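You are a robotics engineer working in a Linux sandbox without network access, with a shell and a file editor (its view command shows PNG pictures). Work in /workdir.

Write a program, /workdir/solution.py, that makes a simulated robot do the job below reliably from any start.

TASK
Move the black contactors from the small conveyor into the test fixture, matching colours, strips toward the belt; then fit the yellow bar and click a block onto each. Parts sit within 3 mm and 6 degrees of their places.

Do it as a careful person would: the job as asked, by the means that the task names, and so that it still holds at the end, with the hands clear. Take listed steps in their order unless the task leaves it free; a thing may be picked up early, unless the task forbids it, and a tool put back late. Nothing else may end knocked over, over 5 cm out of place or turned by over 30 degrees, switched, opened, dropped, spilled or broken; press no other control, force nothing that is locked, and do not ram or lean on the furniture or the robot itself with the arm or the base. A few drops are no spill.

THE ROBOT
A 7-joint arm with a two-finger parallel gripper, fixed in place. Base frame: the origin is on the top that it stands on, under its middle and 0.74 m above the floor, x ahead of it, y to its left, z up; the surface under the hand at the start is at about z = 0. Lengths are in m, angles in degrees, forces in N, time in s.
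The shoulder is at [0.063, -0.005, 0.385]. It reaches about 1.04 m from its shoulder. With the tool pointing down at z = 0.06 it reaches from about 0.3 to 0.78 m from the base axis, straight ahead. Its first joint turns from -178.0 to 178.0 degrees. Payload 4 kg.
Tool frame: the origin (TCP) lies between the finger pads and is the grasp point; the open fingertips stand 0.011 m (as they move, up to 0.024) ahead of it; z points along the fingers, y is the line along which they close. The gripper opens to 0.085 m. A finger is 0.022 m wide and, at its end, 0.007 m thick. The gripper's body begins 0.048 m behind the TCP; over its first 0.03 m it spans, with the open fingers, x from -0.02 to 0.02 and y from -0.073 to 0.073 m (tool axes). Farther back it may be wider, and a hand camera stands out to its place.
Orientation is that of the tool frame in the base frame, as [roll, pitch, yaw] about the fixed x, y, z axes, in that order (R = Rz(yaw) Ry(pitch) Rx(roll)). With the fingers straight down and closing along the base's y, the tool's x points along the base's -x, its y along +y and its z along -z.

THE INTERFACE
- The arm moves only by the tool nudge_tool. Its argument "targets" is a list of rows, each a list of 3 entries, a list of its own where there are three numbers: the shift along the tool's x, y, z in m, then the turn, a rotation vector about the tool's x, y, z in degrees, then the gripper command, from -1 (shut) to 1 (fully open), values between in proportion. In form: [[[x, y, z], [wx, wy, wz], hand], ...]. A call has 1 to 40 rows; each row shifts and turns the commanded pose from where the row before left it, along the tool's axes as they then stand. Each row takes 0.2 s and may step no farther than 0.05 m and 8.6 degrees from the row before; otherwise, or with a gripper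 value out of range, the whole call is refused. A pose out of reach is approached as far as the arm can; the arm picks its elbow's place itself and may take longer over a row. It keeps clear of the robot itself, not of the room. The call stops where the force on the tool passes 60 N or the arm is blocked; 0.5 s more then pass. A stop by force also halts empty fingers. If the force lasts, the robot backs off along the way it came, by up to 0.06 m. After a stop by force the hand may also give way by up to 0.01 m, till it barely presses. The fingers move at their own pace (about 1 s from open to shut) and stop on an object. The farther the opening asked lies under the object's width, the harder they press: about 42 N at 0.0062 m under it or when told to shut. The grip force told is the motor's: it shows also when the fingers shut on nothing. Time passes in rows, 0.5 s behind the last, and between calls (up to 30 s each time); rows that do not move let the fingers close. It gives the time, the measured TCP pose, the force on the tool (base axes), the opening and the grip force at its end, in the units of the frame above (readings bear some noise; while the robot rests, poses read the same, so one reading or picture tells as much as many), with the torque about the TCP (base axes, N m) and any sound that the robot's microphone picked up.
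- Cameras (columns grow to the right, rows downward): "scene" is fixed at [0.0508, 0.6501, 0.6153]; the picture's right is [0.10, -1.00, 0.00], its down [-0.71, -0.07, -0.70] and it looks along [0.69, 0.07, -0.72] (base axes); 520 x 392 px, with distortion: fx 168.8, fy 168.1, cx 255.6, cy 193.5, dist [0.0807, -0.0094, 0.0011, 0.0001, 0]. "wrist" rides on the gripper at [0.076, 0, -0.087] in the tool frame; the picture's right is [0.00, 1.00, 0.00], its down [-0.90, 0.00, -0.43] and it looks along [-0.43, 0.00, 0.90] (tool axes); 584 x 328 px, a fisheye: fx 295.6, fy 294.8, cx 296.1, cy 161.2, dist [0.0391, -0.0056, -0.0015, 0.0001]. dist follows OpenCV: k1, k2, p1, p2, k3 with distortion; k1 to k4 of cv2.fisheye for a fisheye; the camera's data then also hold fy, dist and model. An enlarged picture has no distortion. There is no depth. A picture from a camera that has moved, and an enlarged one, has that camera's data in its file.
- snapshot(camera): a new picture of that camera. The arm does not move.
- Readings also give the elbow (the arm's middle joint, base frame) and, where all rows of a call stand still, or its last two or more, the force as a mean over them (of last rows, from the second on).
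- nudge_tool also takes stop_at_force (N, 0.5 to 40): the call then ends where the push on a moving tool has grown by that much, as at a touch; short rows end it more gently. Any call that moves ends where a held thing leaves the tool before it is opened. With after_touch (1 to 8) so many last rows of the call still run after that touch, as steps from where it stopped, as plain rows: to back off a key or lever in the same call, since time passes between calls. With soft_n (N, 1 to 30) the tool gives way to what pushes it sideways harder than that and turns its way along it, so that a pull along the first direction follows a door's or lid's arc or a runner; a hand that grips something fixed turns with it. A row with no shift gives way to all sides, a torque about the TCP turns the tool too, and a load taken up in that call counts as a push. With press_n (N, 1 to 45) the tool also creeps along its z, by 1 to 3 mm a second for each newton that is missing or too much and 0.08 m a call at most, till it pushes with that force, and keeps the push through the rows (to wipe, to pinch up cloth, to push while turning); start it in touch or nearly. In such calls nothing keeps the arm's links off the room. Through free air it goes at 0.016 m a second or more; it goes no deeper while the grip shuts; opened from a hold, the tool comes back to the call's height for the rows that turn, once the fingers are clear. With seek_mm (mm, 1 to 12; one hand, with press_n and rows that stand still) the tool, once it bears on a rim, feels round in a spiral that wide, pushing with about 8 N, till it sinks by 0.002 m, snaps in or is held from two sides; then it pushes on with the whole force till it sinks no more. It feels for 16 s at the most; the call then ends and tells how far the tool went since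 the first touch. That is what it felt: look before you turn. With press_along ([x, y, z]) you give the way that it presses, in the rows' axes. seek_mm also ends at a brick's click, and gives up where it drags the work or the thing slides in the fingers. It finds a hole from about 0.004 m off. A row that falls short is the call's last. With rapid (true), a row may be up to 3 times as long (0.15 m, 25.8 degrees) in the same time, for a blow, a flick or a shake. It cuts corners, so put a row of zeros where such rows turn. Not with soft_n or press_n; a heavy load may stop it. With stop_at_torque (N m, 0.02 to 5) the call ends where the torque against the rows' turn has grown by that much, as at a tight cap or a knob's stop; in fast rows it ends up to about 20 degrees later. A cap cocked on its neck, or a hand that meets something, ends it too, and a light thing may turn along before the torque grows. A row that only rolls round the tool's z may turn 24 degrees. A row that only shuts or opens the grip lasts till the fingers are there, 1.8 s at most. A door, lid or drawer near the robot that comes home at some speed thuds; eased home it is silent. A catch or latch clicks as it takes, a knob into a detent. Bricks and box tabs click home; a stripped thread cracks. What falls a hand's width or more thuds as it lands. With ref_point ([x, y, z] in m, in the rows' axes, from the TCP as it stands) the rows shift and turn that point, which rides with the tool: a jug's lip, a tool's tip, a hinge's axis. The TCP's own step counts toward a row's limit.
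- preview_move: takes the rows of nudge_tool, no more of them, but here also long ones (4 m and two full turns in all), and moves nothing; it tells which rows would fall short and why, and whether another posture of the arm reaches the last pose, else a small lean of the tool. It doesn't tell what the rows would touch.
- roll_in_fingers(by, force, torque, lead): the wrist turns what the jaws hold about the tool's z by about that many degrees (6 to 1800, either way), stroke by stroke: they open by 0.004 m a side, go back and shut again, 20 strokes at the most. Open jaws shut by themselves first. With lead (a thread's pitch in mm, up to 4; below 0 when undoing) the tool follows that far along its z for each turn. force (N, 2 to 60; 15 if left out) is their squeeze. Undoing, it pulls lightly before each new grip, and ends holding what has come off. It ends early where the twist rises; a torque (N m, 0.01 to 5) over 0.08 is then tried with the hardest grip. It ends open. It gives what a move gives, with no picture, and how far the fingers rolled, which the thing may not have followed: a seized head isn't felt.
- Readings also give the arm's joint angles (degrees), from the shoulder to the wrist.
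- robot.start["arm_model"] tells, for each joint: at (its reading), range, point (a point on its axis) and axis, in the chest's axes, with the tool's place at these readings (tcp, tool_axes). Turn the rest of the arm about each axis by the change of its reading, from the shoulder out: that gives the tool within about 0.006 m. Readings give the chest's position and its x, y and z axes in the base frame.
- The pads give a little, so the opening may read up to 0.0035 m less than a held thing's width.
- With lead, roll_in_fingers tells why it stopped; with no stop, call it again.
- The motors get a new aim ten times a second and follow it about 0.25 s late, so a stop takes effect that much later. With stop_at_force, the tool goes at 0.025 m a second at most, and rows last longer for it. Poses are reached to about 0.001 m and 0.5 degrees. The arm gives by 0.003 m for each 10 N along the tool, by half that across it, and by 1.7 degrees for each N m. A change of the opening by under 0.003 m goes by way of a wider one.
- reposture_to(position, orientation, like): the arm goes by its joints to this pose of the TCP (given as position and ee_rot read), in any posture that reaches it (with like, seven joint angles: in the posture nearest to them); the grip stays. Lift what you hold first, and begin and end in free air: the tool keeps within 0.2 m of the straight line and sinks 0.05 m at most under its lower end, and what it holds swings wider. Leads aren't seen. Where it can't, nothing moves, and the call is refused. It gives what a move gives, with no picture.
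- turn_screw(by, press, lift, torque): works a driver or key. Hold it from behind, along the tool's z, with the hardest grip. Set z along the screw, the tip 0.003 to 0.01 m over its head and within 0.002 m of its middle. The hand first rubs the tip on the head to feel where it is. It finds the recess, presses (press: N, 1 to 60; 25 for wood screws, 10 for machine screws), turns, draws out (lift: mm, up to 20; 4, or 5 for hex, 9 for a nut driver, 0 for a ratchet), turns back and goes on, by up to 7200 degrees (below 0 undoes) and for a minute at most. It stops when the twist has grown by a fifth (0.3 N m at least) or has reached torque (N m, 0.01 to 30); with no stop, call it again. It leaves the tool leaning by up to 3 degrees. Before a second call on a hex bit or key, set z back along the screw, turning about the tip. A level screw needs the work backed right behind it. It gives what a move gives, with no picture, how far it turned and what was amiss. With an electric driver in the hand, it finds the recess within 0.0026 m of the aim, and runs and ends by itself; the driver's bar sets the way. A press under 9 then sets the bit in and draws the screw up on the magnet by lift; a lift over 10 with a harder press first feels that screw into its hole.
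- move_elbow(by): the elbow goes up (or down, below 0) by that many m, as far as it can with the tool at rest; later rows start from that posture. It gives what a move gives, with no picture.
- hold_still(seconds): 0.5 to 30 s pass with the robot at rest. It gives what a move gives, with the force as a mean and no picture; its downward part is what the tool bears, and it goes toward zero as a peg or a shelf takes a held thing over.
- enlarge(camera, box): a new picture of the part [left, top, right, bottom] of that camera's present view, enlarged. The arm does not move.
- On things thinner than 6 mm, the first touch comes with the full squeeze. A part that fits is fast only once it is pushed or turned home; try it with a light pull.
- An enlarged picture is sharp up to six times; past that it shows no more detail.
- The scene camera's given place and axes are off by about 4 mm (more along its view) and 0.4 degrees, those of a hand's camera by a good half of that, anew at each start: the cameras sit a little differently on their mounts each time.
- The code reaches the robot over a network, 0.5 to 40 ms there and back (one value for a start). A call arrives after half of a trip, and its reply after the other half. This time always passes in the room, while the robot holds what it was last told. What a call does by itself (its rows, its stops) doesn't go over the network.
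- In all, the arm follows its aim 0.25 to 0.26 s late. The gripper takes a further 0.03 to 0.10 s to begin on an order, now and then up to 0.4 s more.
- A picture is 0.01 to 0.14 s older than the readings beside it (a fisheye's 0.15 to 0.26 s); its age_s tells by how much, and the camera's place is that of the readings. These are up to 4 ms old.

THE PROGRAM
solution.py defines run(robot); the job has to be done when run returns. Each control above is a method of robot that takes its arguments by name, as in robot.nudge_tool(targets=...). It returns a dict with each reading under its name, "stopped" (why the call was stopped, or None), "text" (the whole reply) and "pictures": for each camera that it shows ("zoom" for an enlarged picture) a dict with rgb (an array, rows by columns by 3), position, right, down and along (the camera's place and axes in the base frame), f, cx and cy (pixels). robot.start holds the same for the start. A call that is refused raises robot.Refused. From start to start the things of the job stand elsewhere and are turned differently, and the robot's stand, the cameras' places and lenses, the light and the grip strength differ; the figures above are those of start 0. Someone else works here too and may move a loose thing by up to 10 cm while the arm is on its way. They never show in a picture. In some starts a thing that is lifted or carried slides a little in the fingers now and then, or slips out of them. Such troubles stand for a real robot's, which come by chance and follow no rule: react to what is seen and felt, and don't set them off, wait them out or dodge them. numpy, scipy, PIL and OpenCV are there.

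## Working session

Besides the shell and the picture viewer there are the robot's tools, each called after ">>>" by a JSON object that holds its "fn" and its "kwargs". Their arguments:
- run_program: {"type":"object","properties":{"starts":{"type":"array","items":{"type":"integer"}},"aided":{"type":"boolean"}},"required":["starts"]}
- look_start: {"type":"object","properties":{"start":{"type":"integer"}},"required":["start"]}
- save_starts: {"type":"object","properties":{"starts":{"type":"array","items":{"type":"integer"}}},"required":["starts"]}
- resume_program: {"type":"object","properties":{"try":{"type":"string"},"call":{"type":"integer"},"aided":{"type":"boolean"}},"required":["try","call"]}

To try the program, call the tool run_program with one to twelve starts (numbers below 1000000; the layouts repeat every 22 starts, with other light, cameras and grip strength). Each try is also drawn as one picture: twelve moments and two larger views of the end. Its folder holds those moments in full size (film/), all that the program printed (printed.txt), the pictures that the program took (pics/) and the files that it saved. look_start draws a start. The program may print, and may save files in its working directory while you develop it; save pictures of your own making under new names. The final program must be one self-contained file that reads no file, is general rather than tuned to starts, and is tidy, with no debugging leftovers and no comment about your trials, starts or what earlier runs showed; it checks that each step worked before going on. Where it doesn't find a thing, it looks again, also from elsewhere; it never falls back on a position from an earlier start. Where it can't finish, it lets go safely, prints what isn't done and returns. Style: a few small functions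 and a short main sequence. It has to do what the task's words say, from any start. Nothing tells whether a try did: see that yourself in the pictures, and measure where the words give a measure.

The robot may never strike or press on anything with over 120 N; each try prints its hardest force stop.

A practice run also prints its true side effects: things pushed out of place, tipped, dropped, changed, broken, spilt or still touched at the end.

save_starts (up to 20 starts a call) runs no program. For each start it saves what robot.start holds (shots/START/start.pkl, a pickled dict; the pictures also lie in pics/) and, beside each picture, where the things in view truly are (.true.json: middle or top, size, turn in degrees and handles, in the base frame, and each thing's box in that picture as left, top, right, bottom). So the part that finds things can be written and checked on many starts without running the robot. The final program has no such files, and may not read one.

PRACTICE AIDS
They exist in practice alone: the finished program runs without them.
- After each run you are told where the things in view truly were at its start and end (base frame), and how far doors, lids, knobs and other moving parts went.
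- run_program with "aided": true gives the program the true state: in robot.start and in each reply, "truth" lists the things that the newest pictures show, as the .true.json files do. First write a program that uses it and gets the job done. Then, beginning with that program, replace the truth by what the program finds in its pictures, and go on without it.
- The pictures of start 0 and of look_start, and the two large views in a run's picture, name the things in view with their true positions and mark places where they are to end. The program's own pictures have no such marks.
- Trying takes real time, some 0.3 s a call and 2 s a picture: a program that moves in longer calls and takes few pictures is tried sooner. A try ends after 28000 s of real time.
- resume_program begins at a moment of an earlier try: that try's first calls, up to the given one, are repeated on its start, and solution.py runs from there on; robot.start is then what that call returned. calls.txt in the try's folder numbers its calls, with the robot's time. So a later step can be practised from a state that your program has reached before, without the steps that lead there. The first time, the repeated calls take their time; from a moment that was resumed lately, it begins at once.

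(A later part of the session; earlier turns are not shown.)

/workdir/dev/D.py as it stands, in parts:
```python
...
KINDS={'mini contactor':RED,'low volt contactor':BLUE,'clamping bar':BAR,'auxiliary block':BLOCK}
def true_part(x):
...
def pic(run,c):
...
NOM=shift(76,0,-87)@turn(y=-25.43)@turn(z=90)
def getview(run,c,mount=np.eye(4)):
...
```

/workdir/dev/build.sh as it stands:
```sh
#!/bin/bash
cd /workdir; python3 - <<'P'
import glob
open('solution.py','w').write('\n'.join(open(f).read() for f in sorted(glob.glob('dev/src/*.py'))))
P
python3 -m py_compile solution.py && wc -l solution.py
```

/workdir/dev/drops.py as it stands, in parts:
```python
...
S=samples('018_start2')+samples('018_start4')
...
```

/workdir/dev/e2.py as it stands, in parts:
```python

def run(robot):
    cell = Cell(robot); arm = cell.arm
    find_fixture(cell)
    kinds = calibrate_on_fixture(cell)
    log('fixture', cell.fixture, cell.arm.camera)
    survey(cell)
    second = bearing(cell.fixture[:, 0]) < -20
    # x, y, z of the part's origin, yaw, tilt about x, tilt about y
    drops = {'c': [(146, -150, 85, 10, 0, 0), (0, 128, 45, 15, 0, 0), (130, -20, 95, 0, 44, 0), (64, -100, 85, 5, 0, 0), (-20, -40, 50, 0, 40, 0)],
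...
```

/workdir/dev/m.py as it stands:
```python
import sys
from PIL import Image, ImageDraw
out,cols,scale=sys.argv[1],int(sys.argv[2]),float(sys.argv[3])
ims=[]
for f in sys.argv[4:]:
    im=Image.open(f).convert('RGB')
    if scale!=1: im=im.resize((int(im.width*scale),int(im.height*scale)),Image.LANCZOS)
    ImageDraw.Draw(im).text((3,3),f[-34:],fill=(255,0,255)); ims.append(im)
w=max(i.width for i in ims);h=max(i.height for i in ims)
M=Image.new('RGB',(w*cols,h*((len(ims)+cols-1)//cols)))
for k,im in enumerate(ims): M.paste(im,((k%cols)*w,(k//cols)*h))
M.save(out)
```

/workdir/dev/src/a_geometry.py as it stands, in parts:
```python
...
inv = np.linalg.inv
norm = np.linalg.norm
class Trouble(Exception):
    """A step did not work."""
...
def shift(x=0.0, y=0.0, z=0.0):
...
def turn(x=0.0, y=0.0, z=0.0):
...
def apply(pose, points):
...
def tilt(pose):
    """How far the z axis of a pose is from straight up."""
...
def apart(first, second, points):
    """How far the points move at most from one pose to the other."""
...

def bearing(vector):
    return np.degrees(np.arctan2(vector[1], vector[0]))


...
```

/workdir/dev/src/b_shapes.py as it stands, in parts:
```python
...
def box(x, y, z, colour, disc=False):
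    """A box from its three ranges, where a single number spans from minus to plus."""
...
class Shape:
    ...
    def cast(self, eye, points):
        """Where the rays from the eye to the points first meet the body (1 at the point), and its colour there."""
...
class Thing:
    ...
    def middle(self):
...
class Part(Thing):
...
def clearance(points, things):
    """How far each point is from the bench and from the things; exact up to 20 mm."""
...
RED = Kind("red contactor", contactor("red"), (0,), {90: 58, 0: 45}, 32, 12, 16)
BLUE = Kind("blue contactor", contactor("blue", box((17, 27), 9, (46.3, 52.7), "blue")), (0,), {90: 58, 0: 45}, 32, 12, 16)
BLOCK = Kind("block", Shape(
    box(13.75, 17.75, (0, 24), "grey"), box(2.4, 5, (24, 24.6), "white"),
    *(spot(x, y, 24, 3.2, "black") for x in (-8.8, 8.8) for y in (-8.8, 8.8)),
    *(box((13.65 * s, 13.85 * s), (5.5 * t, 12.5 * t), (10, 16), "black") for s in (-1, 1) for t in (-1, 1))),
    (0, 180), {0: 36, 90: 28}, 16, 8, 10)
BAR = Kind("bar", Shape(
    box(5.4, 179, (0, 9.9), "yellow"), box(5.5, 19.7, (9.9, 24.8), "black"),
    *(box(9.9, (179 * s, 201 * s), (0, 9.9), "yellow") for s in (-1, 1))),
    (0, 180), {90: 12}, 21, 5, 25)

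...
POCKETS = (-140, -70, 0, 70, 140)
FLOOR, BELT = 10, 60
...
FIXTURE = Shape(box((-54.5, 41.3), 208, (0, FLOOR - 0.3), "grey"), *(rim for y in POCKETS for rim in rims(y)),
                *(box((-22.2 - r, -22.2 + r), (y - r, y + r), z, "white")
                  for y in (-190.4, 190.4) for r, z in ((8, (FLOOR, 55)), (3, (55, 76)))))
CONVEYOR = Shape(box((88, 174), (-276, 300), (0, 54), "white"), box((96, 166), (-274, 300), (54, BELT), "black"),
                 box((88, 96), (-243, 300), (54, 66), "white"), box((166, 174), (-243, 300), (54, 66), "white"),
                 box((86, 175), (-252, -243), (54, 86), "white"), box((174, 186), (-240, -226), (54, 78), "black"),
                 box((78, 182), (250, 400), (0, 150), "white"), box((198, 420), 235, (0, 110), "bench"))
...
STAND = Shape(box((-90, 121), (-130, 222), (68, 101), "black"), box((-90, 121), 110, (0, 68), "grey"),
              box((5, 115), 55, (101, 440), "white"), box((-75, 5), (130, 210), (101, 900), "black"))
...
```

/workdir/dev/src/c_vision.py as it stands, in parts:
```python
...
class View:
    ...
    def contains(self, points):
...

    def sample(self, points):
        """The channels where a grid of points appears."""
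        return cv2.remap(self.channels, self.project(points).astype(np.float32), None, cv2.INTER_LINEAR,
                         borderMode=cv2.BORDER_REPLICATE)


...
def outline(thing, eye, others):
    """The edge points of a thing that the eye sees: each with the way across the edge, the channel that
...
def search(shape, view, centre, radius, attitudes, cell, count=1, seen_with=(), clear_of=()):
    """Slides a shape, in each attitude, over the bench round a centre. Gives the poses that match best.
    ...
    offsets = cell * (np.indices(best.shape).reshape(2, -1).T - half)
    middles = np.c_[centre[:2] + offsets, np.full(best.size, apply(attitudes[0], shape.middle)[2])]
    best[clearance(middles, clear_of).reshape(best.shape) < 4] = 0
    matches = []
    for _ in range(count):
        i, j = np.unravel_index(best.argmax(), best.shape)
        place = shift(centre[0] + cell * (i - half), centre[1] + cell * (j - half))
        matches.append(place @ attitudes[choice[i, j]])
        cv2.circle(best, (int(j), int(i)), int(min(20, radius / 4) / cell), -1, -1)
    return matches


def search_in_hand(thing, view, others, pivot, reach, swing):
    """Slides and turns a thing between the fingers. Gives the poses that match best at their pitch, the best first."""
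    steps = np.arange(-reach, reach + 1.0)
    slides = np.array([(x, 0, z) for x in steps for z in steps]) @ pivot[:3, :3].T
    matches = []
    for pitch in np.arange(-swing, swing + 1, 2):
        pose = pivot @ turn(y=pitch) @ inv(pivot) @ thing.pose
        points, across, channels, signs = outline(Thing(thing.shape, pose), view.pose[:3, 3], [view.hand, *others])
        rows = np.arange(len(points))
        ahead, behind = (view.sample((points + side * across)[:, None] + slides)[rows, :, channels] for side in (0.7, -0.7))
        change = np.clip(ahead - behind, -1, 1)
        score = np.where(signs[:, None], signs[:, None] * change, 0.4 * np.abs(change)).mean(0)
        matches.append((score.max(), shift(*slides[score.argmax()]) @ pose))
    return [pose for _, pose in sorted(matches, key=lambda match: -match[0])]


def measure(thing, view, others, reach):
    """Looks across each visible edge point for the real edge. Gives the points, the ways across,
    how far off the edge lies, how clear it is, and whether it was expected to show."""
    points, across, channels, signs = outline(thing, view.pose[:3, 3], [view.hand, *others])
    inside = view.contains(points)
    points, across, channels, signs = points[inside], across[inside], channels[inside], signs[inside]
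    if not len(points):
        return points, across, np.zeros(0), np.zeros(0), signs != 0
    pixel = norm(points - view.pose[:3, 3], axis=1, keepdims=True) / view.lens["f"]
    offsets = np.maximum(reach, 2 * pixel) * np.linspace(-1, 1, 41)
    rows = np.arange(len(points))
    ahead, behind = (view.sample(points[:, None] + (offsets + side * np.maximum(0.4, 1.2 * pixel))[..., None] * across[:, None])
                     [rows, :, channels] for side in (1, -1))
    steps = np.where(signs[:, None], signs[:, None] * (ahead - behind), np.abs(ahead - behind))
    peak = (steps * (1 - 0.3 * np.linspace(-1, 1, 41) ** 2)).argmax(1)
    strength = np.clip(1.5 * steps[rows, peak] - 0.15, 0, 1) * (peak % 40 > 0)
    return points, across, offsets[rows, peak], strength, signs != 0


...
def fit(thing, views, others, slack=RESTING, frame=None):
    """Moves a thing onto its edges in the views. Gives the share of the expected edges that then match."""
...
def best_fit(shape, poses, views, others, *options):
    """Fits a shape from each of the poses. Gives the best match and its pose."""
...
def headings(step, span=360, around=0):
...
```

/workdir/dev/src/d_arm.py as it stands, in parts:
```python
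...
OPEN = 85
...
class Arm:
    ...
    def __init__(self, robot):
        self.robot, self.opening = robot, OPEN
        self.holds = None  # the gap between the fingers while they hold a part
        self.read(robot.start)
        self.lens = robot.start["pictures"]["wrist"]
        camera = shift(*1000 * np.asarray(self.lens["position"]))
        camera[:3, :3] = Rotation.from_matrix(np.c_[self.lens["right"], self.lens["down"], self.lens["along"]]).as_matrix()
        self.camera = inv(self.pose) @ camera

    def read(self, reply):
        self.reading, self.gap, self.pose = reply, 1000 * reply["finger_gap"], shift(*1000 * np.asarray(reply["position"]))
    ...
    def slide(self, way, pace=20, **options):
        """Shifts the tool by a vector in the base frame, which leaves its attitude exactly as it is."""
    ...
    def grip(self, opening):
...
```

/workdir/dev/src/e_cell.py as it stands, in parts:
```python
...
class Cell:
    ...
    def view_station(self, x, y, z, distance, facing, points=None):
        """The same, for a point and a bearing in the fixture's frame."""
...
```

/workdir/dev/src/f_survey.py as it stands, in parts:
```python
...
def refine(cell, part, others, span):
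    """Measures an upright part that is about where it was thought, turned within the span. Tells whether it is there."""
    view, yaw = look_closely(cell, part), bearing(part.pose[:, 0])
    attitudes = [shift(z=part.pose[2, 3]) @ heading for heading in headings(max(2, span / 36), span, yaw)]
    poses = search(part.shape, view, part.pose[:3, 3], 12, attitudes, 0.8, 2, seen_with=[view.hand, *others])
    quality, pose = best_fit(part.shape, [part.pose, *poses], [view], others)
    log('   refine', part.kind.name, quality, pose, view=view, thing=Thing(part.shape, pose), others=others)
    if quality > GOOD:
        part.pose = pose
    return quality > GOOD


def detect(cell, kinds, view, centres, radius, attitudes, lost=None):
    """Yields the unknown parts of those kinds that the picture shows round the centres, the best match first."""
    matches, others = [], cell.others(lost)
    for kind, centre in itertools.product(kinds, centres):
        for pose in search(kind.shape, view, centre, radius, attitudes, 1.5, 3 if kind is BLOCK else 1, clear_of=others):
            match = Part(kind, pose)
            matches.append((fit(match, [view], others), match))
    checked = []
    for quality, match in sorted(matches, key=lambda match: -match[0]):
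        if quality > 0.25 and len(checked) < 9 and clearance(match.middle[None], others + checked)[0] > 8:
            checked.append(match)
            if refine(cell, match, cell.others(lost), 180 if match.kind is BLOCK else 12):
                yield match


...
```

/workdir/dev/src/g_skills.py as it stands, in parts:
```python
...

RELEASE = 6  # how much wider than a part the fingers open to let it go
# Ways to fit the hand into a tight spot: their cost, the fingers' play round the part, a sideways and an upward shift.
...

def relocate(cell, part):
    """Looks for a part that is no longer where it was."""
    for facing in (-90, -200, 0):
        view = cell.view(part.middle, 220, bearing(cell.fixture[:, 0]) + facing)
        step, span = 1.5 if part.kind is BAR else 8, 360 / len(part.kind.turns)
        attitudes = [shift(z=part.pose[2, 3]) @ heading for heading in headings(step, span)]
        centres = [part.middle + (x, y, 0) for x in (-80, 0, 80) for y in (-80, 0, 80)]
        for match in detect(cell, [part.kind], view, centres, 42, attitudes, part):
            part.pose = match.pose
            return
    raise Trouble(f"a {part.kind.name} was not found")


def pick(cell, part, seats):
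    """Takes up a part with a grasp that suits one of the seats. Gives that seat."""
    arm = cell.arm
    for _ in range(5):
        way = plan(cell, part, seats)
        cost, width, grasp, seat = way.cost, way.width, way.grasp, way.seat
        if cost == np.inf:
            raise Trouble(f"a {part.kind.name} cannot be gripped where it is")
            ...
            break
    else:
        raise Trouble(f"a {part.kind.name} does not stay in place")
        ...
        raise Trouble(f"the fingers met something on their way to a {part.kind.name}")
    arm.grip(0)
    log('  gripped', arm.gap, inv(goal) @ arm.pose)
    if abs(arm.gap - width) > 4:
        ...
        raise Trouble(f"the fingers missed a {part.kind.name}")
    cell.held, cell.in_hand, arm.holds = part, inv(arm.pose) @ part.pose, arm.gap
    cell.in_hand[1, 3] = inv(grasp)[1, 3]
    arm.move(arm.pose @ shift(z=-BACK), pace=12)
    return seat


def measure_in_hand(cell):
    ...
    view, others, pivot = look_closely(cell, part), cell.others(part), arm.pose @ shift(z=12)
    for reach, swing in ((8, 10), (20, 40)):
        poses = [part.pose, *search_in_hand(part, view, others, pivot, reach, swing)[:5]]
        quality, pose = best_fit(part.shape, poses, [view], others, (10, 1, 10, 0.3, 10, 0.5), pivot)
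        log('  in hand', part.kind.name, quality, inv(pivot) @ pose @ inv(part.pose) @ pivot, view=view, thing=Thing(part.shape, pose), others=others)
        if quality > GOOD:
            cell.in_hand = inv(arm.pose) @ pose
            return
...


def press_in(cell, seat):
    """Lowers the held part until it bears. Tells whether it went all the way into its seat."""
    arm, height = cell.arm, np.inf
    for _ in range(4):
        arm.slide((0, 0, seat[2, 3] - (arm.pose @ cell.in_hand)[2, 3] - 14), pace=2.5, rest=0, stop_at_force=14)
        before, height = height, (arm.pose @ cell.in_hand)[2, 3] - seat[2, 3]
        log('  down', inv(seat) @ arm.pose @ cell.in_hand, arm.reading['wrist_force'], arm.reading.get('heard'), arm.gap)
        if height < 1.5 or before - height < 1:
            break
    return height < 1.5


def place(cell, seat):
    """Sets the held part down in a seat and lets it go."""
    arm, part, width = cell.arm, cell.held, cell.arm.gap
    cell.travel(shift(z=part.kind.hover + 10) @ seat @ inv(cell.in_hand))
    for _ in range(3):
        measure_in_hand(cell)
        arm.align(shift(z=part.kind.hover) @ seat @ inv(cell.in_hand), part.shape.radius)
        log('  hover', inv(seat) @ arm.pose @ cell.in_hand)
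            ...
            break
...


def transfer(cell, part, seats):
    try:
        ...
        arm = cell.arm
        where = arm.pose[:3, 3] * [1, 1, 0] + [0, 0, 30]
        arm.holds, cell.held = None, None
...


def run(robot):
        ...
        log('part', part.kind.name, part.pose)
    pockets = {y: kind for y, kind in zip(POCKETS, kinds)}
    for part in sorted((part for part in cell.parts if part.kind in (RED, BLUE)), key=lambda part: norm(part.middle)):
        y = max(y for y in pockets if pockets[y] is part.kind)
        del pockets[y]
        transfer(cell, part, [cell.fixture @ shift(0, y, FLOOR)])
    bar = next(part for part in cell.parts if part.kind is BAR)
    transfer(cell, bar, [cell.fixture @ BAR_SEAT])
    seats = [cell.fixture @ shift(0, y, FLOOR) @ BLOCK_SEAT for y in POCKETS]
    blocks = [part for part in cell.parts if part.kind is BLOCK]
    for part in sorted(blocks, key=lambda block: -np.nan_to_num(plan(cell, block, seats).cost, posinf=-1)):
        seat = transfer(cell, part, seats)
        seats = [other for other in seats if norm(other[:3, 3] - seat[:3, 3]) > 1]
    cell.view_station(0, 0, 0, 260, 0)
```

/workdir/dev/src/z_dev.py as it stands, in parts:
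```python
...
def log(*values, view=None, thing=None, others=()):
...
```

View /workdir/dev/a.png

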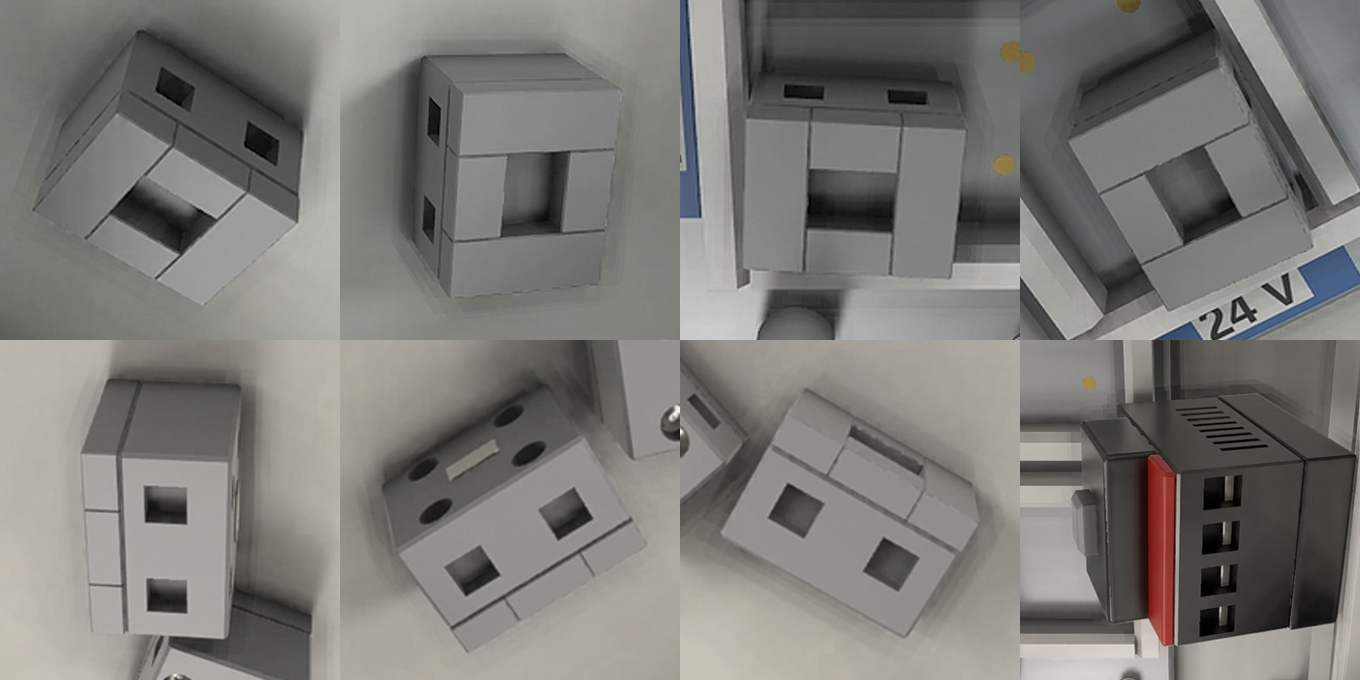

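```bash
cd /workdir && python3 - <<'P'
s=open('/workdir/dev/src/b_shapes.py').read()
s=s.replace('''box(2.4, 5, (24, 24.6), "white"),
''','''box(2.4, 5, (24, 24.6), "white"), box(5.5, 7.5, 0.1, "black"),
''')
open('/workdir/dev/src/b_shapes.py','w').write(s)
s=open('/workdir/dev/src/c_vision.py').read()
old=s[s.index('def search_in_hand'):s.index('def measure(')]
new='''def search_near(thing, views, others, pivot, turns, slides, width):
    """Tries a thing in some turns about a pivot and some slides along its axes, looking that far to both sides
    of the edges. Gives the score and the pose of each turn's best slide, the best first."""
    slides, matches = apply(pivot, slides) - pivot[:3, 3], []
    for rotation in turns:
        turned, evidence = Thing(thing.shape, pivot @ rotation @ inv(pivot) @ thing.pose), []
        for view in views:
            points, across, channels, signs = view.outline(turned, others)
            ahead, behind = (view.sample((points + side * across)[:, None] + slides)[np.arange(len(points)), :, channels]
                             for side in (width, -width))
            change = np.clip(ahead - behind, -1, 1)
            evidence += list(np.where(signs[:, None], signs[:, None] * change, 0.4 * np.abs(change)))
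        score = sum(evidence, np.zeros(len(slides))) / (len(evidence) + 60 * len(views))
        matches.append((score.max(), shift(*slides[score.argmax()]) @ turned.pose))
    return sorted(matches, key=lambda match: -match[0])


def grid(*spans):
    return np.array(list(itertools.product(*spans)), float)


'''
s=s.replace(old,new)
s=s.replace('''    points, across, channels, signs = outline(thing, view.pose[:3, 3], [view.hand, *others])
    inside = view.contains(points)
    points, across, channels, signs = points[inside], across[inside], channels[inside], signs[inside]
    if not len(points):
        return points, across, np.zeros(0), np.zeros(0), signs != 0
''','''    points, across, channels, signs = view.outline(thing, others)
''')
s=s.replace('''        """The channels where a grid of points appears."""
''','''        """The channels where a grid of points appears."""
        if not len(points):
            return np.zeros((*points.shape[:2], 4))
''')
s=s.replace('''    def sample(self, points):''','''    def outline(self, thing, others):
        """The part of a thing's outline that is in the picture."""
        edges = outline(thing, self.pose[:3, 3], [self.hand, *others])
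        return [column[self.contains(edges[0])] for column in edges]

    def sample(self, points):''')
open('/workdir/dev/src/c_vision.py','w').write(s)
P
cat > dev/t22.py <<'P'
from drops import *
FACES = [turn(), turn(x=90), turn(x=-90), turn(y=90), turn(y=-90), turn(x=180)]
FREE=(10,10,10,10,10,10)
def resting(shape, face):
    corners = apply(face, shape.corners)
    return shift(*-corners.mean(0)[:2], -corners[:, 2].min()) @ face

def levels(place, radius, things):
    ground = grid(*(c + np.linspace(-radius, radius, 25) for c in place[:2]), [0])
    eye = np.r_[place[:2], 1e5]
    tops = 1e5 * (1 - np.minimum(cast(eye, ground, things)[0], 1))
    heights, counts = np.unique(20 * np.round(tops / 20), return_counts=True)
    return heights[(counts > 10) & (heights < 100)]

def climb(thing, views, others):
    for angle, step in ((14, 3), (7, 1.5)):
        angle *= min(1, 60 / thing.shape.radius)
        turns = [turn(*axis) for axis in angle * np.r_[np.eye(3), -np.eye(3), np.zeros((1,3))]]
        slides = step * grid(*[(-1, 0, 1)] * 3)
        for _ in range(6):
            before = thing.pose
            thing.pose = search_near(thing, views, others, shift(*thing.middle), turns, slides, 0.8 * step)[0][1]
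            if np.allclose(before, thing.pose): break
    return fit(thing, views, others, FREE)

def locate(kind, views, others, place, radius, heights, cell):
    shape=kind.shape; t=time.time()
    faces=[resting(shape,f) for f in FACES if np.ptp(apply(f,shape.corners)[:,2])<100]
    cands=[]
    step=min(20,400/shape.radius*1.0) if kind is BAR else 20
    for view, face, h in itertools.product(views, faces, heights(shape,faces) if callable(heights) else heights):
        att=[shift(z=h)@hd@face for hd in headings(step)]
        th=Thing(shape,search(shape,view,place,radius,att,cell,clear_of=others)[0])
        ray=th.middle-view.pose[:3,3]; ray/=norm(ray)
        cands.append(search_near(th,views,others,shift(*th.middle),[turn()],np.outer(np.arange(-16,17,2),ray),2.5)[0])
    t1=time.time()
    cands=[c for c in sorted(cands,key=lambda c:-c[0])]
    res=[]; tried=[]
    for sc,p in cands:
        if clearance(apply(p,shape.skin),others).min()<-12 or any(apart(p,q@turn(z=a),shape.corners)<10 for q in tried for a in kind.turns): continue
        tried.append(p); th=Thing(shape,p); q=climb(th,views,others); res.append((q,sc,th))
        if len(res)==6: break
    return sorted(res,key=lambda r:-r[0]),(t1-t,time.time()-t1)

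def setup(s):
    mount=inv(NOM)@s['cam']; far=[getview(s['run'],c,mount) for c in s['far']]; near=[getview(s['run'],c,mount) for c in s['near']]
    T={}
    for c in s['far']+s['near']:
        for x in pic(s['run'],c)[1]:
            if x['name'] in KINDS and x['centre']!=s['true']['centre']: T[tuple(x['centre'])]=x
    others=[Thing(STAND,np.eye(4)),Thing(FIXTURE,s['fx']),Thing(CONVEYOR,s['fx'])]
    for x in T.values():
        p=true_part(x); p.pose=shift(*(np.array(x['centre'])*1000-p.middle))@p.pose; others.append(p)
    return far,near,others
if __name__=='__main__':
  for i in map(int,sys.argv[1:]):
    s=S[i]; far,near,others=setup(s); true=np.array(s['true']['centre'])*1000
    if i==19: continue
    H=levels(s['where'],110,others)
    res,tt=locate(s['kind'],far,others,s['where'],110,H,2)
    print(i,s['kind'].name,'tilt',s['true']['tilt'],H,np.round(tt),' | '.join('%.2f(%.2f) d%.0f t%.0f'%(q,sc,norm(th.middle-true),tilt(th.pose)) for q,sc,th in res),flush=True)
    pickle.dump([(q,th.pose) for q,sc,th in res],open(f'/tmp/far{i}.pkl','wb'))
P
export OMP_NUM_THREADS=1 OPENBLAS_NUM_THREADS=1; (timeout 560 python3 dev/t22.py 0 2 3 4 5 6 7 9 > /tmp/o1.txt 2>&1 &) ; timeout 560 python3 dev/t22.py 10 11 12 13 14 16 17 18 ; cat /tmp/o1.txt
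```

```text
10 blue contactor tilt 83 [ 0. 20. 60. 80.] [48. 32.] 0.77(0.25) d1 t84 | 0.70(0.20) d47 t151 | 0.67(0.22) d1 t85 | 0.45(0.19) d157 t171 | 0.36(0.25) d8 t14 | 0.28(0.21) d14 t94
11 red contactor tilt 21 [ 0. 20. 60.] [38. 26.] 0.84(0.30) d2 t19 | 0.46(0.29) d34 t170 | 0.42(0.30) d87 t88 | 0.41(0.29) d74 t91 | 0.41(0.27) d27 t160 | 0.34(0.27) d84 t95
12 blue contactor tilt 90 [ 0. 60.] [23. 26.] 0.54(0.37) d128 t178 | 0.40(0.23) d128 t95 | 0.37(0.26) d147 t161 | 0.35(0.26) d130 t88 | 0.30(0.21) d125 t81 | 0.27(0.22) d130 t88
13 red contactor tilt 72 [ 0. 20. 60.] [37. 32.] 0.68(0.48) d14 t178 | 0.66(0.45) d11 t173 | 0.57(0.46) d12 t89 | 0.51(0.35) d4 t84 | 0.51(0.36) d11 t22 | 0.47(0.35) d10 t99
14 red contactor tilt 90 [ 0. 20. 60. 80.] [68. 40.] 0.67(0.28) d3 t91 | 0.57(0.29) d93 t169 | 0.54(0.30) d3 t96 | 0.53(0.36) d92 t172 | 0.43(0.30) d17 t176 | 0.40(0.28) d72 t171
16 block tilt 90 [ 0. 20.] [17. 13.] 0.56(0.37) d41 t16 | 0.46(0.38) d86 t4 | 0.32(0.22) d34 t172 | 0.30(0.24) d38 t96 | 0.27(0.24) d30 t92 | 0.20(0.23) d22 t102
17 block tilt 20 [ 0. 20. 60. 80.] [31. 15.] 0.56(0.38) d54 t11 | 0.41(0.21) d19 t165 | 0.39(0.20) d79 t95 | 0.30(0.24) d14 t85 | 0.29(0.23) d14 t84 | 0.25(0.22) d22 t176
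18 block tilt 90 [ 0. 20. 60. 80.] [35. 22.] 0.63(0.20) d16 t87 | 0.53(0.24) d20 t89 | 0.30(0.26) d32 t18 | 0.29(0.23) d25 t17 | 0.29(0.25) d57 t95 | 0.25(0.21) d87 t95
0 blue contactor tilt 64 [ 0. 20.] [24. 25.] 0.53(0.26) d15 t164 | 0.39(0.18) d8 t105 | 0.39(0.18) d17 t168 | 0.34(0.18) d9 t115 | 0.25(0.18) d12 t84 | 0.19(0.21) d37 t174
2 blue contactor tilt 96 [ 0. 20. 60. 80.] [48. 36.] 0.64(0.21) d61 t172 | 0.50(0.32) d124 t173 | 0.49(0.22) d132 t84 | 0.44(0.21) d132 t84 | 0.38(0.23) d125 t91 | 0.33(0.22) d106 t177
3 red contactor tilt 32 [ 0. 20. 60.] [35. 42.] 0.69(0.35) d6 t19 | 0.67(0.35) d6 t19 | 0.63(0.31) d12 t166 | 0.49(0.33) d14 t178 | 0.48(0.28) d13 t81 | 0.41(0.34) d2 t92
4 red contactor tilt 8 [ 0. 20. 60.] [35. 36.] 0.94(0.34) d1 t8 | 0.93(0.33) d1 t8 | 0.60(0.24) d8 t92 | 0.52(0.30) d141 t171 | 0.47(0.27) d128 t175 | 0.44(0.23) d128 t82
5 block tilt 180 [ 0. 20.] [27. 22.] 0.57(0.30) d161 t14 | 0.36(0.25) d18 t93 | 0.33(0.26) d13 t22 | 0.32(0.24) d17 t94 | 0.31(0.26) d10 t100 | 0.26(0.28) d14 t9
6 block tilt 180 [ 0. 20. 60.] [33. 19.] 0.50(0.20) d123 t76 | 0.43(0.24) d131 t23 | 0.37(0.17) d139 t97 | 0.36(0.22) d157 t46 | 0.34(0.17) d15 t166 | 0.32(0.19) d17 t13
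7 block tilt 180 [ 0. 20. 60.] [23. 15.] 0.69(0.32) d131 t17 | 0.55(0.28) d129 t125 | 0.51(0.24) d122 t147 | 0.50(0.25) d14 t82 | 0.49(0.24) d13 t97 | 0.45(0.24) d128 t115
```

```bash
cd /workdir && grep -h "refine" runs/018_start*/log.txt | sed 's/contactor//' | awk '{printf "%s %s %s%s%s | ", $4,$5,$(NF-6),$(NF-5),$(NF-4)} NR%4==0{print ""}'; python3 - <<'P'
import re
def sub(f,old,new,cnt=1):
    s=open(f).read(); assert old in s,(f,old); open(f,'w').write(s.replace(old,new))
def between(f,a,b,new):
    s=open(f).read(); i=s.index(a); j=s.index(b,i) if b else len(s); open(f,'w').write(s[:i]+new+s[j:])
B,C,D,E,F,G=[f'/workdir/dev/src/{n}.py' for n in 'b_shapes c_vision d_arm e_cell f_survey g_skills'.split()]
sub(C,'''def grid(*spans):
    return np.array(list(itertools.product(*spans)), float)


''','')
sub('/workdir/dev/src/a_geometry.py','def bearing(vector):','''def grid(*spans):
    return np.array(list(itertools.product(*spans)), float)


def bearing(vector):''')
sub(C,'int(min(20, radius / 4) / cell)','int(min(22, radius / 3) / cell)')
between(F,'def detect(',None,'''def detect(cell, kinds, view, centre, radius, attitudes, lost=None):
    """Yields the unknown parts of those kinds that the picture shows round a centre, the best match first."""
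    others = cell.others(lost)
    matches = [Part(kind, pose) for kind in kinds
               for pose in search(kind.shape, view, centre, radius, attitudes, 1.2, 4, clear_of=others)]
    qualities = {match: fit(match, [view], others) for match in matches}
    log('   window', sorted(np.round(list(qualities.values()), 2).tolist())[::-1])
    for match in sorted(matches, key=qualities.get, reverse=True):
        if qualities[match] > 0.33 and clearance(match.middle[None], cell.others(lost))[0] > 4:
            if refine(cell, match, cell.others(lost), 180 if match.kind is BLOCK else 12):
                yield match


def find_parts(cell, kinds, count, places, radius, attitudes):
    """Looks at one place after the other, and then from other sides, until that many parts of those kinds are known."""
    for facing, place in itertools.product((-90, -200, 0), places):
        if sum(part.kind in kinds for part in cell.parts) >= count:
            return
        centre, reach = apply(cell.fixture, place), (-radius - 30, radius + 30)
        view = cell.view_station(*place, 2.2 * radius, facing, centre + grid(reach, reach, [0]))
        for part in detect(cell, kinds, view, centre, radius, attitudes):
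            cell.parts.append(part)


def survey(cell):
    """Finds the contactors on the belt, and the bar and the blocks on the bench."""
    yaw = bearing(cell.fixture[:, 0])
    on_belt = [shift(z=BELT) @ heading for side in (0, 180) for heading in headings(6, 36, yaw + side)]
    find_parts(cell, (RED, BLUE), len(POCKETS), grid([130], (-150, 0, 150), [BELT]), 80, on_belt)
    find_parts(cell, (BAR,), 1, [(-140, 0, 0)], 120, headings(1.5, 180))
    find_parts(cell, (BLOCK,), len(POCKETS), grid((-150, -10, 130), (-220, -340), [0]), 85, headings(10, 180))
''')
sub(D,'''        self.holds = None  # the gap between the fingers while they hold a part
''','''        self.holds = None  # the gap between the fingers while they hold a part
        self.heard = ""
''')
sub(D,'''.as_matrix()

    def follow''','''.as_matrix()
        self.heard += str(reply.get("heard") or "")

    def follow''')
sub(G,'''    arm.grip(0)
''','''    arm.grip(width - SQUEEZE)
''')
sub(G,'''RELEASE = 6 ''','''SQUEEZE = 9  # how much narrower than a part the fingers are told to close
RELEASE = 6 ''')
sub(G,'''    cell.held, cell.in_hand, arm.holds = part, inv(arm.pose) @ part.pose, arm.gap
    cell.in_hand[1, 3] = inv(grasp)[1, 3]
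''','''    miss = (inv(arm.pose) @ goal)[:3, 3]
    cell.held, cell.in_hand, arm.holds, arm.heard = part, shift(miss[0], 0, miss[2]) @ inv(grasp), arm.gap, ""
''')
between(G,'    for reach, swing in ((8, 10)',"        log('  in hand'",'''    for reach, swing in ((8, 10), (20, 40)):
        steps, pitches = range(-reach, reach + 1), [turn(y=pitch) for pitch in range(-swing, swing + 1, 2)]
        matches = search_near(part, [view], others, pivot, pitches, grid(steps, [0], steps), 0.7)
        poses = [part.pose, *(pose for _, pose in matches[:5])]
        quality, pose = best_fit(part.shape, poses, [view], others, (10, 1, 10, 0.3, 10, 0.5), pivot)
''')
between(G,'def press_in(','def place(','''def press_in(cell, seat):
    """Lowers the held part until it bears, and feels for the way in if it stops short. Tells whether it is home."""
    arm = cell.arm

    def height():
        return (arm.pose @ cell.in_hand - seat)[2, 3]

    def home():
        log('  down', inv(seat) @ arm.pose @ cell.in_hand, arm.reading['wrist_force'], arm.heard, arm.gap, str(arm.reading['stopped'])[:50])
        return "snap" in arm.heard if cell.held.kind is BLOCK else height() < 1.5

    arm.slide((0, 0, -height() - 14), pace=2.5, rest=0, stop_at_force=14)
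    if home():
        return True
    arm.follow([], rest=3, press_n=15, seek_mm=4, press_along=(-arm.pose[2, :3]).tolist())
    return home()


''')
between(G,'def relocate(','def pick(','''def relocate(cell, part):
    """Looks for a part that is no longer where it was."""
    log('   MOVED?', part.kind.name, part.pose, [(x['name'][:4], x['centre'], x['yaw'], x['tilt']) for x in _TRUTH])
    for facing in (-90, -200, 0):
        view = cell.view(part.middle, 220, bearing(cell.fixture[:, 0]) + facing, part.middle + grid((-140, 140), (-140, 140), [0]))
        step, span = 1.5 if part.kind is BAR else 8, 360 / len(part.kind.turns)
        attitudes = [shift(z=part.pose[2, 3]) @ heading for heading in headings(step, span)]
        for match in detect(cell, [part.kind], view, part.middle, 110, attitudes, part):
            part.pose = match.pose
            return
    raise Trouble(f"a {part.kind.name} was not found")


''')
between(G,"        where = arm.pose[:3, 3] * [1, 1, 0]","def run(",'''        where = (arm.pose @ shift(z=10))[:3, 3] if cell.held else part.middle
        arm.holds, cell.held = None, None
        arm.grip(max(arm.gap + 18, 30)); arm.slide((0, 0, 50)); arm.slide((0, 0, 10))
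        arm.opening = OPEN
        old, part.pose = part.pose, shift(5000)
        where = where * [1, 1, 0] + [0, 0, min(where[2], 60)]
        for distance, half in ((220, 130), (90, 55)):
            for facing in (-90, -210, 30):
                try:
                    view = cell.view(where, distance, bearing(cell.fixture[:, 0]) + facing, where + grid((-half, half), (-half, half), [0]))
                except Trouble as t:
                    log('TROUBLE', t); continue
                name = {RED: 'mini', BLUE: 'low', BAR: 'clamp', BLOCK: 'aux'}[part.kind]
                true = min((t for t in _TRUTH if name in t['name'] and min(norm(np.array(t['centre']) * 1000 - p.middle) for p in cell.parts) > 8), key=lambda t: norm(np.array(t['centre'][:2]) * 1000 - where[:2]), default=None)
                log('DATA', part.kind.name, distance, repr((where.round(1).tolist(), true)))
            if true: where = np.array(true['centre']) * 1000
        _pk.dump([(p.kind.name, p.pose) for p in cell.parts if p is not part], open('known%d.pkl' % _CALLS[0], 'wb'))
        if true and (true['tilt'] == 0):
            part.pose = shift(*where[:2], true['foot_top_z'][0] * 1000) @ turn(z=true['yaw'] + 90)
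            if part.kind in (RED, BLUE):
                guesses = [part.pose, part.pose @ turn(z=180)]
                part.pose = best_fit(part.shape, guesses, [view], cell.others(part))[1]
            if not again:
                return transfer(cell, part, seats, True)
        part.pose = shift(*(where - part.shape.middle))
        return None


''')
sub(G,'def transfer(cell, part, seats):','def transfer(cell, part, seats, again=False):')
sub(G,'''        del pockets[y]
        transfer(cell, part, [cell.fixture @ shift(0, y, FLOOR)])''','''        del pockets[y]
        if transfer(cell, part, [cell.fixture @ shift(0, y, FLOOR)]) is not None:
            filled.append(y)''')
sub(G,'''    pockets = {y''','''    filled = []
    pockets = {y''')
sub(G,'BLOCK_SEAT for y in POCKETS]','BLOCK_SEAT for y in filled]')
sub(G,'''        seat = transfer(cell, part, seats)
        seats = [other for other in seats if norm''','''        seat = transfer(cell, part, seats) if seats else None
        seats = [other for other in seats if seat is None or norm''')
sub(B,'{90: 12}, 21, 5, 25)','{90: 12}, 21, 5, 30)')
P
dev/build.sh
```

```text
red 0.89 0.1-0.10.5] | red 0.88 [-0.2-0.10.5] | blue 0.88 [0.40.50.5] | red 0.90 [-0.50.20.5] | 
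blue 0.86 [0.20.0.5] | bar 0.89 [-0.3-0.70.6] | block 0.75 0.4-0.3-0.3] | block 0.71 0.4-0.5-0.3] | 
block 0.67 0.1-0.8-0.3] | block 0.73 0.6-0.1-0.3] | block 0.20 [-32.6153.4-0.3] | block 0.32 [-11.7-13.1-0.3] | 
block 0.29 [-13.0.4-0.3] | block 0.36 [-12.-12.8-0.3] | blue 0.87 0.3-0.60.5] | red 0.83 [-0.4-0.10.5] | 
blue 0.74 [0.50.50.5] | red 0.83 [-0.0.30.5] | red 0.83 [-0.40.10.5] | block 0.80 0.10.2-0.3] | 
block 0.81 0.20.2-0.3] | block 0.78 [-0.10.-0.3] | bar 0.88 [-0.5-0.50.6] | red 0.89 [-0.1-0.10.5] | 
red 0.88 0.1-0.40.5] | blue 0.90 0.1-0.10.5] | blue 0.85 0.3-0.50.5] | red 0.90 0.1-0.50.5] | 
bar 0.85 [-0.60.10.6] | block 0.77 [-1.7-0.3-0.3] | block 0.66 [-0.6-0.2-0.3] | block 0.66 [-0.60.3-0.3] | 
block 0.23 -2.172.9-0.3] | block 0.40 [-0.6-0.2-0.3] | block 0.70 [-0.1-0.2-0.3] | block 0.26 [-12.1-6.1-0.3] | 
block 0.19 -8.6-28.1-0.3] | block 0.40 [136.541.1-0.3] | block 0.07 [75.817.178.7] | block 0.36 [-120.5-66.5-0.3] | 
block 0.50 [-0.3-2.4-0.3] | blue 0.74 0.2-0.10.5] | red 0.85 0.6-0.30.5] | blue 0.81 0.4-0.0.5] | 
red 0.83 [-0.10.20.5] | red 0.86 0.6-0.20.5] | block 0.79 0.4-0.7-0.3] | block 0.00 [-68.3-14.4-0.3] | 
block 0.31 -8.4-17.61.7] | block 0.66 0.8-0.5-0.3] | block 0.72 [-0.3-0.4-0.3] | block 0.76 [-0.10.1-0.3] | 
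block 0.83 [-1.-0.5-0.3] | bar 0.78 [-0.2-0.30.6] | 1029 solution.py
```

```bash
cd /workdir && grep "refine block 0.[345]" runs/018_start4/log.txt | cut -c1-170; f=$(grep "refine block 0.[45]" runs/018_start4/log.txt | sed 's/.*\[\(o[0-9]*\)\].*/runs\/018_start4\/\1.jpg/'); python3 dev/m.py dev/a.png 3 0.7 $f
```

```text
c30 t98    refine block 0.40 <276.6 268.2 0.0 | -0.0 -0.0 -25.8>  [o011] TRUE-EST [-0.6 -0.2 -0.3] dyaw 89.8 tilt 0/0.0
c36 t126    refine block 0.40 <70.5 189.9 0.0 | -0.0 0.0 -90.0>  [o015] TRUE-EST [136.5  41.1  -0.3] dyaw -62.0 tilt 0/0.0
c40 t146    refine block 0.36 <595.5 288.5 0.0 | 0.0 0.0 -83.5>  [o017] TRUE-EST [-120.5  -66.5   -0.3] dyaw 51.5 tilt 0/0.0
c41 t148    refine block 0.50 <276.3 270.4 -0.0 | -0.0 0.0 -114.8>  [o018] TRUE-EST [-0.3 -2.4 -0.3] dyaw -1.2 tilt 0/0.0
c186 t400    refine block 0.31 <226.4 224.6 -0.0 | -0.0 -0.0 -29.6>  [o026] TRUE-EST [ -8.4 -17.6   1.7] dyaw 29.6 tilt 90/0.0
```

View /workdir/dev/a.png

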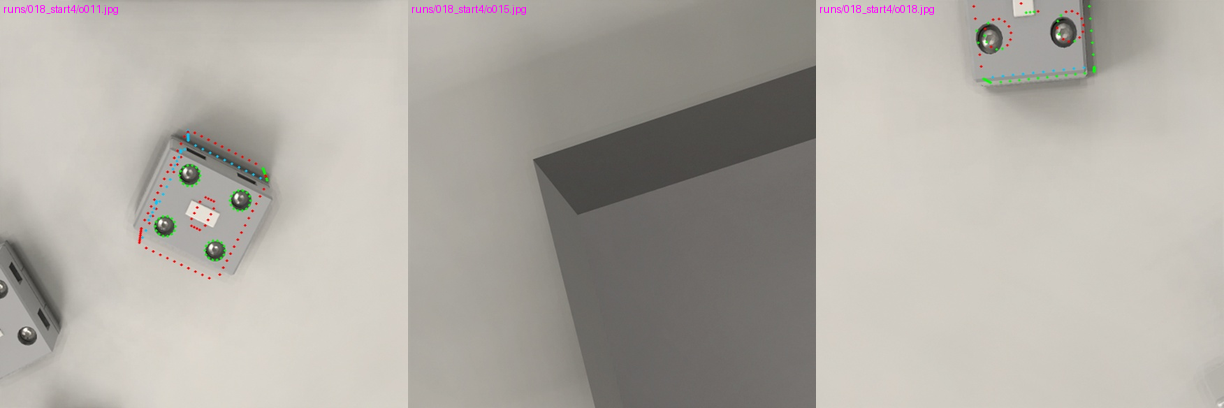

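```bash
cd /workdir && cat > dev/ed.py <<'P'
def sub(f,old,new):
    s=open(f).read(); assert old in s,(f,old); open(f,'w').write(s.replace(old,new))
def between(f,a,b,new):
    s=open(f).read(); i=s.index(a); j=s.index(b,i) if b else len(s); open(f,'w').write(s[:i]+new+s[j:])
A,B,C,D,E,F,G,Z=[f'/workdir/dev/src/{n}.py' for n in 'a_geometry b_shapes c_vision d_arm e_cell f_survey g_skills z_dev'.split()]
P
python3 - <<'P'
import sys; sys.path.insert(0,'dev')
from ed import *
sub(F,'''    quality, pose = best_fit(part.shape, [part.pose, *poses], [view], others)
''','''    if span > 90:
        poses += [pose @ turn(z=90) for pose in poses]
    quality, pose = best_fit(part.shape, [part.pose, *poses], [view], others)
''')
sub(F,'''        if qualities[match] > 0.33 and clearance(match.middle[None], cell.others(lost))[0] > 4:
''','''        whole = view.contains(apply(match.pose, match.shape.corners.clip(-30, 30))).all()
        if qualities[match] > 0.3 and whole and clearance(match.middle[None], cell.others(lost))[0] > 4:
''')
P
dev/build.sh
```

```text
1032 solution.py
```

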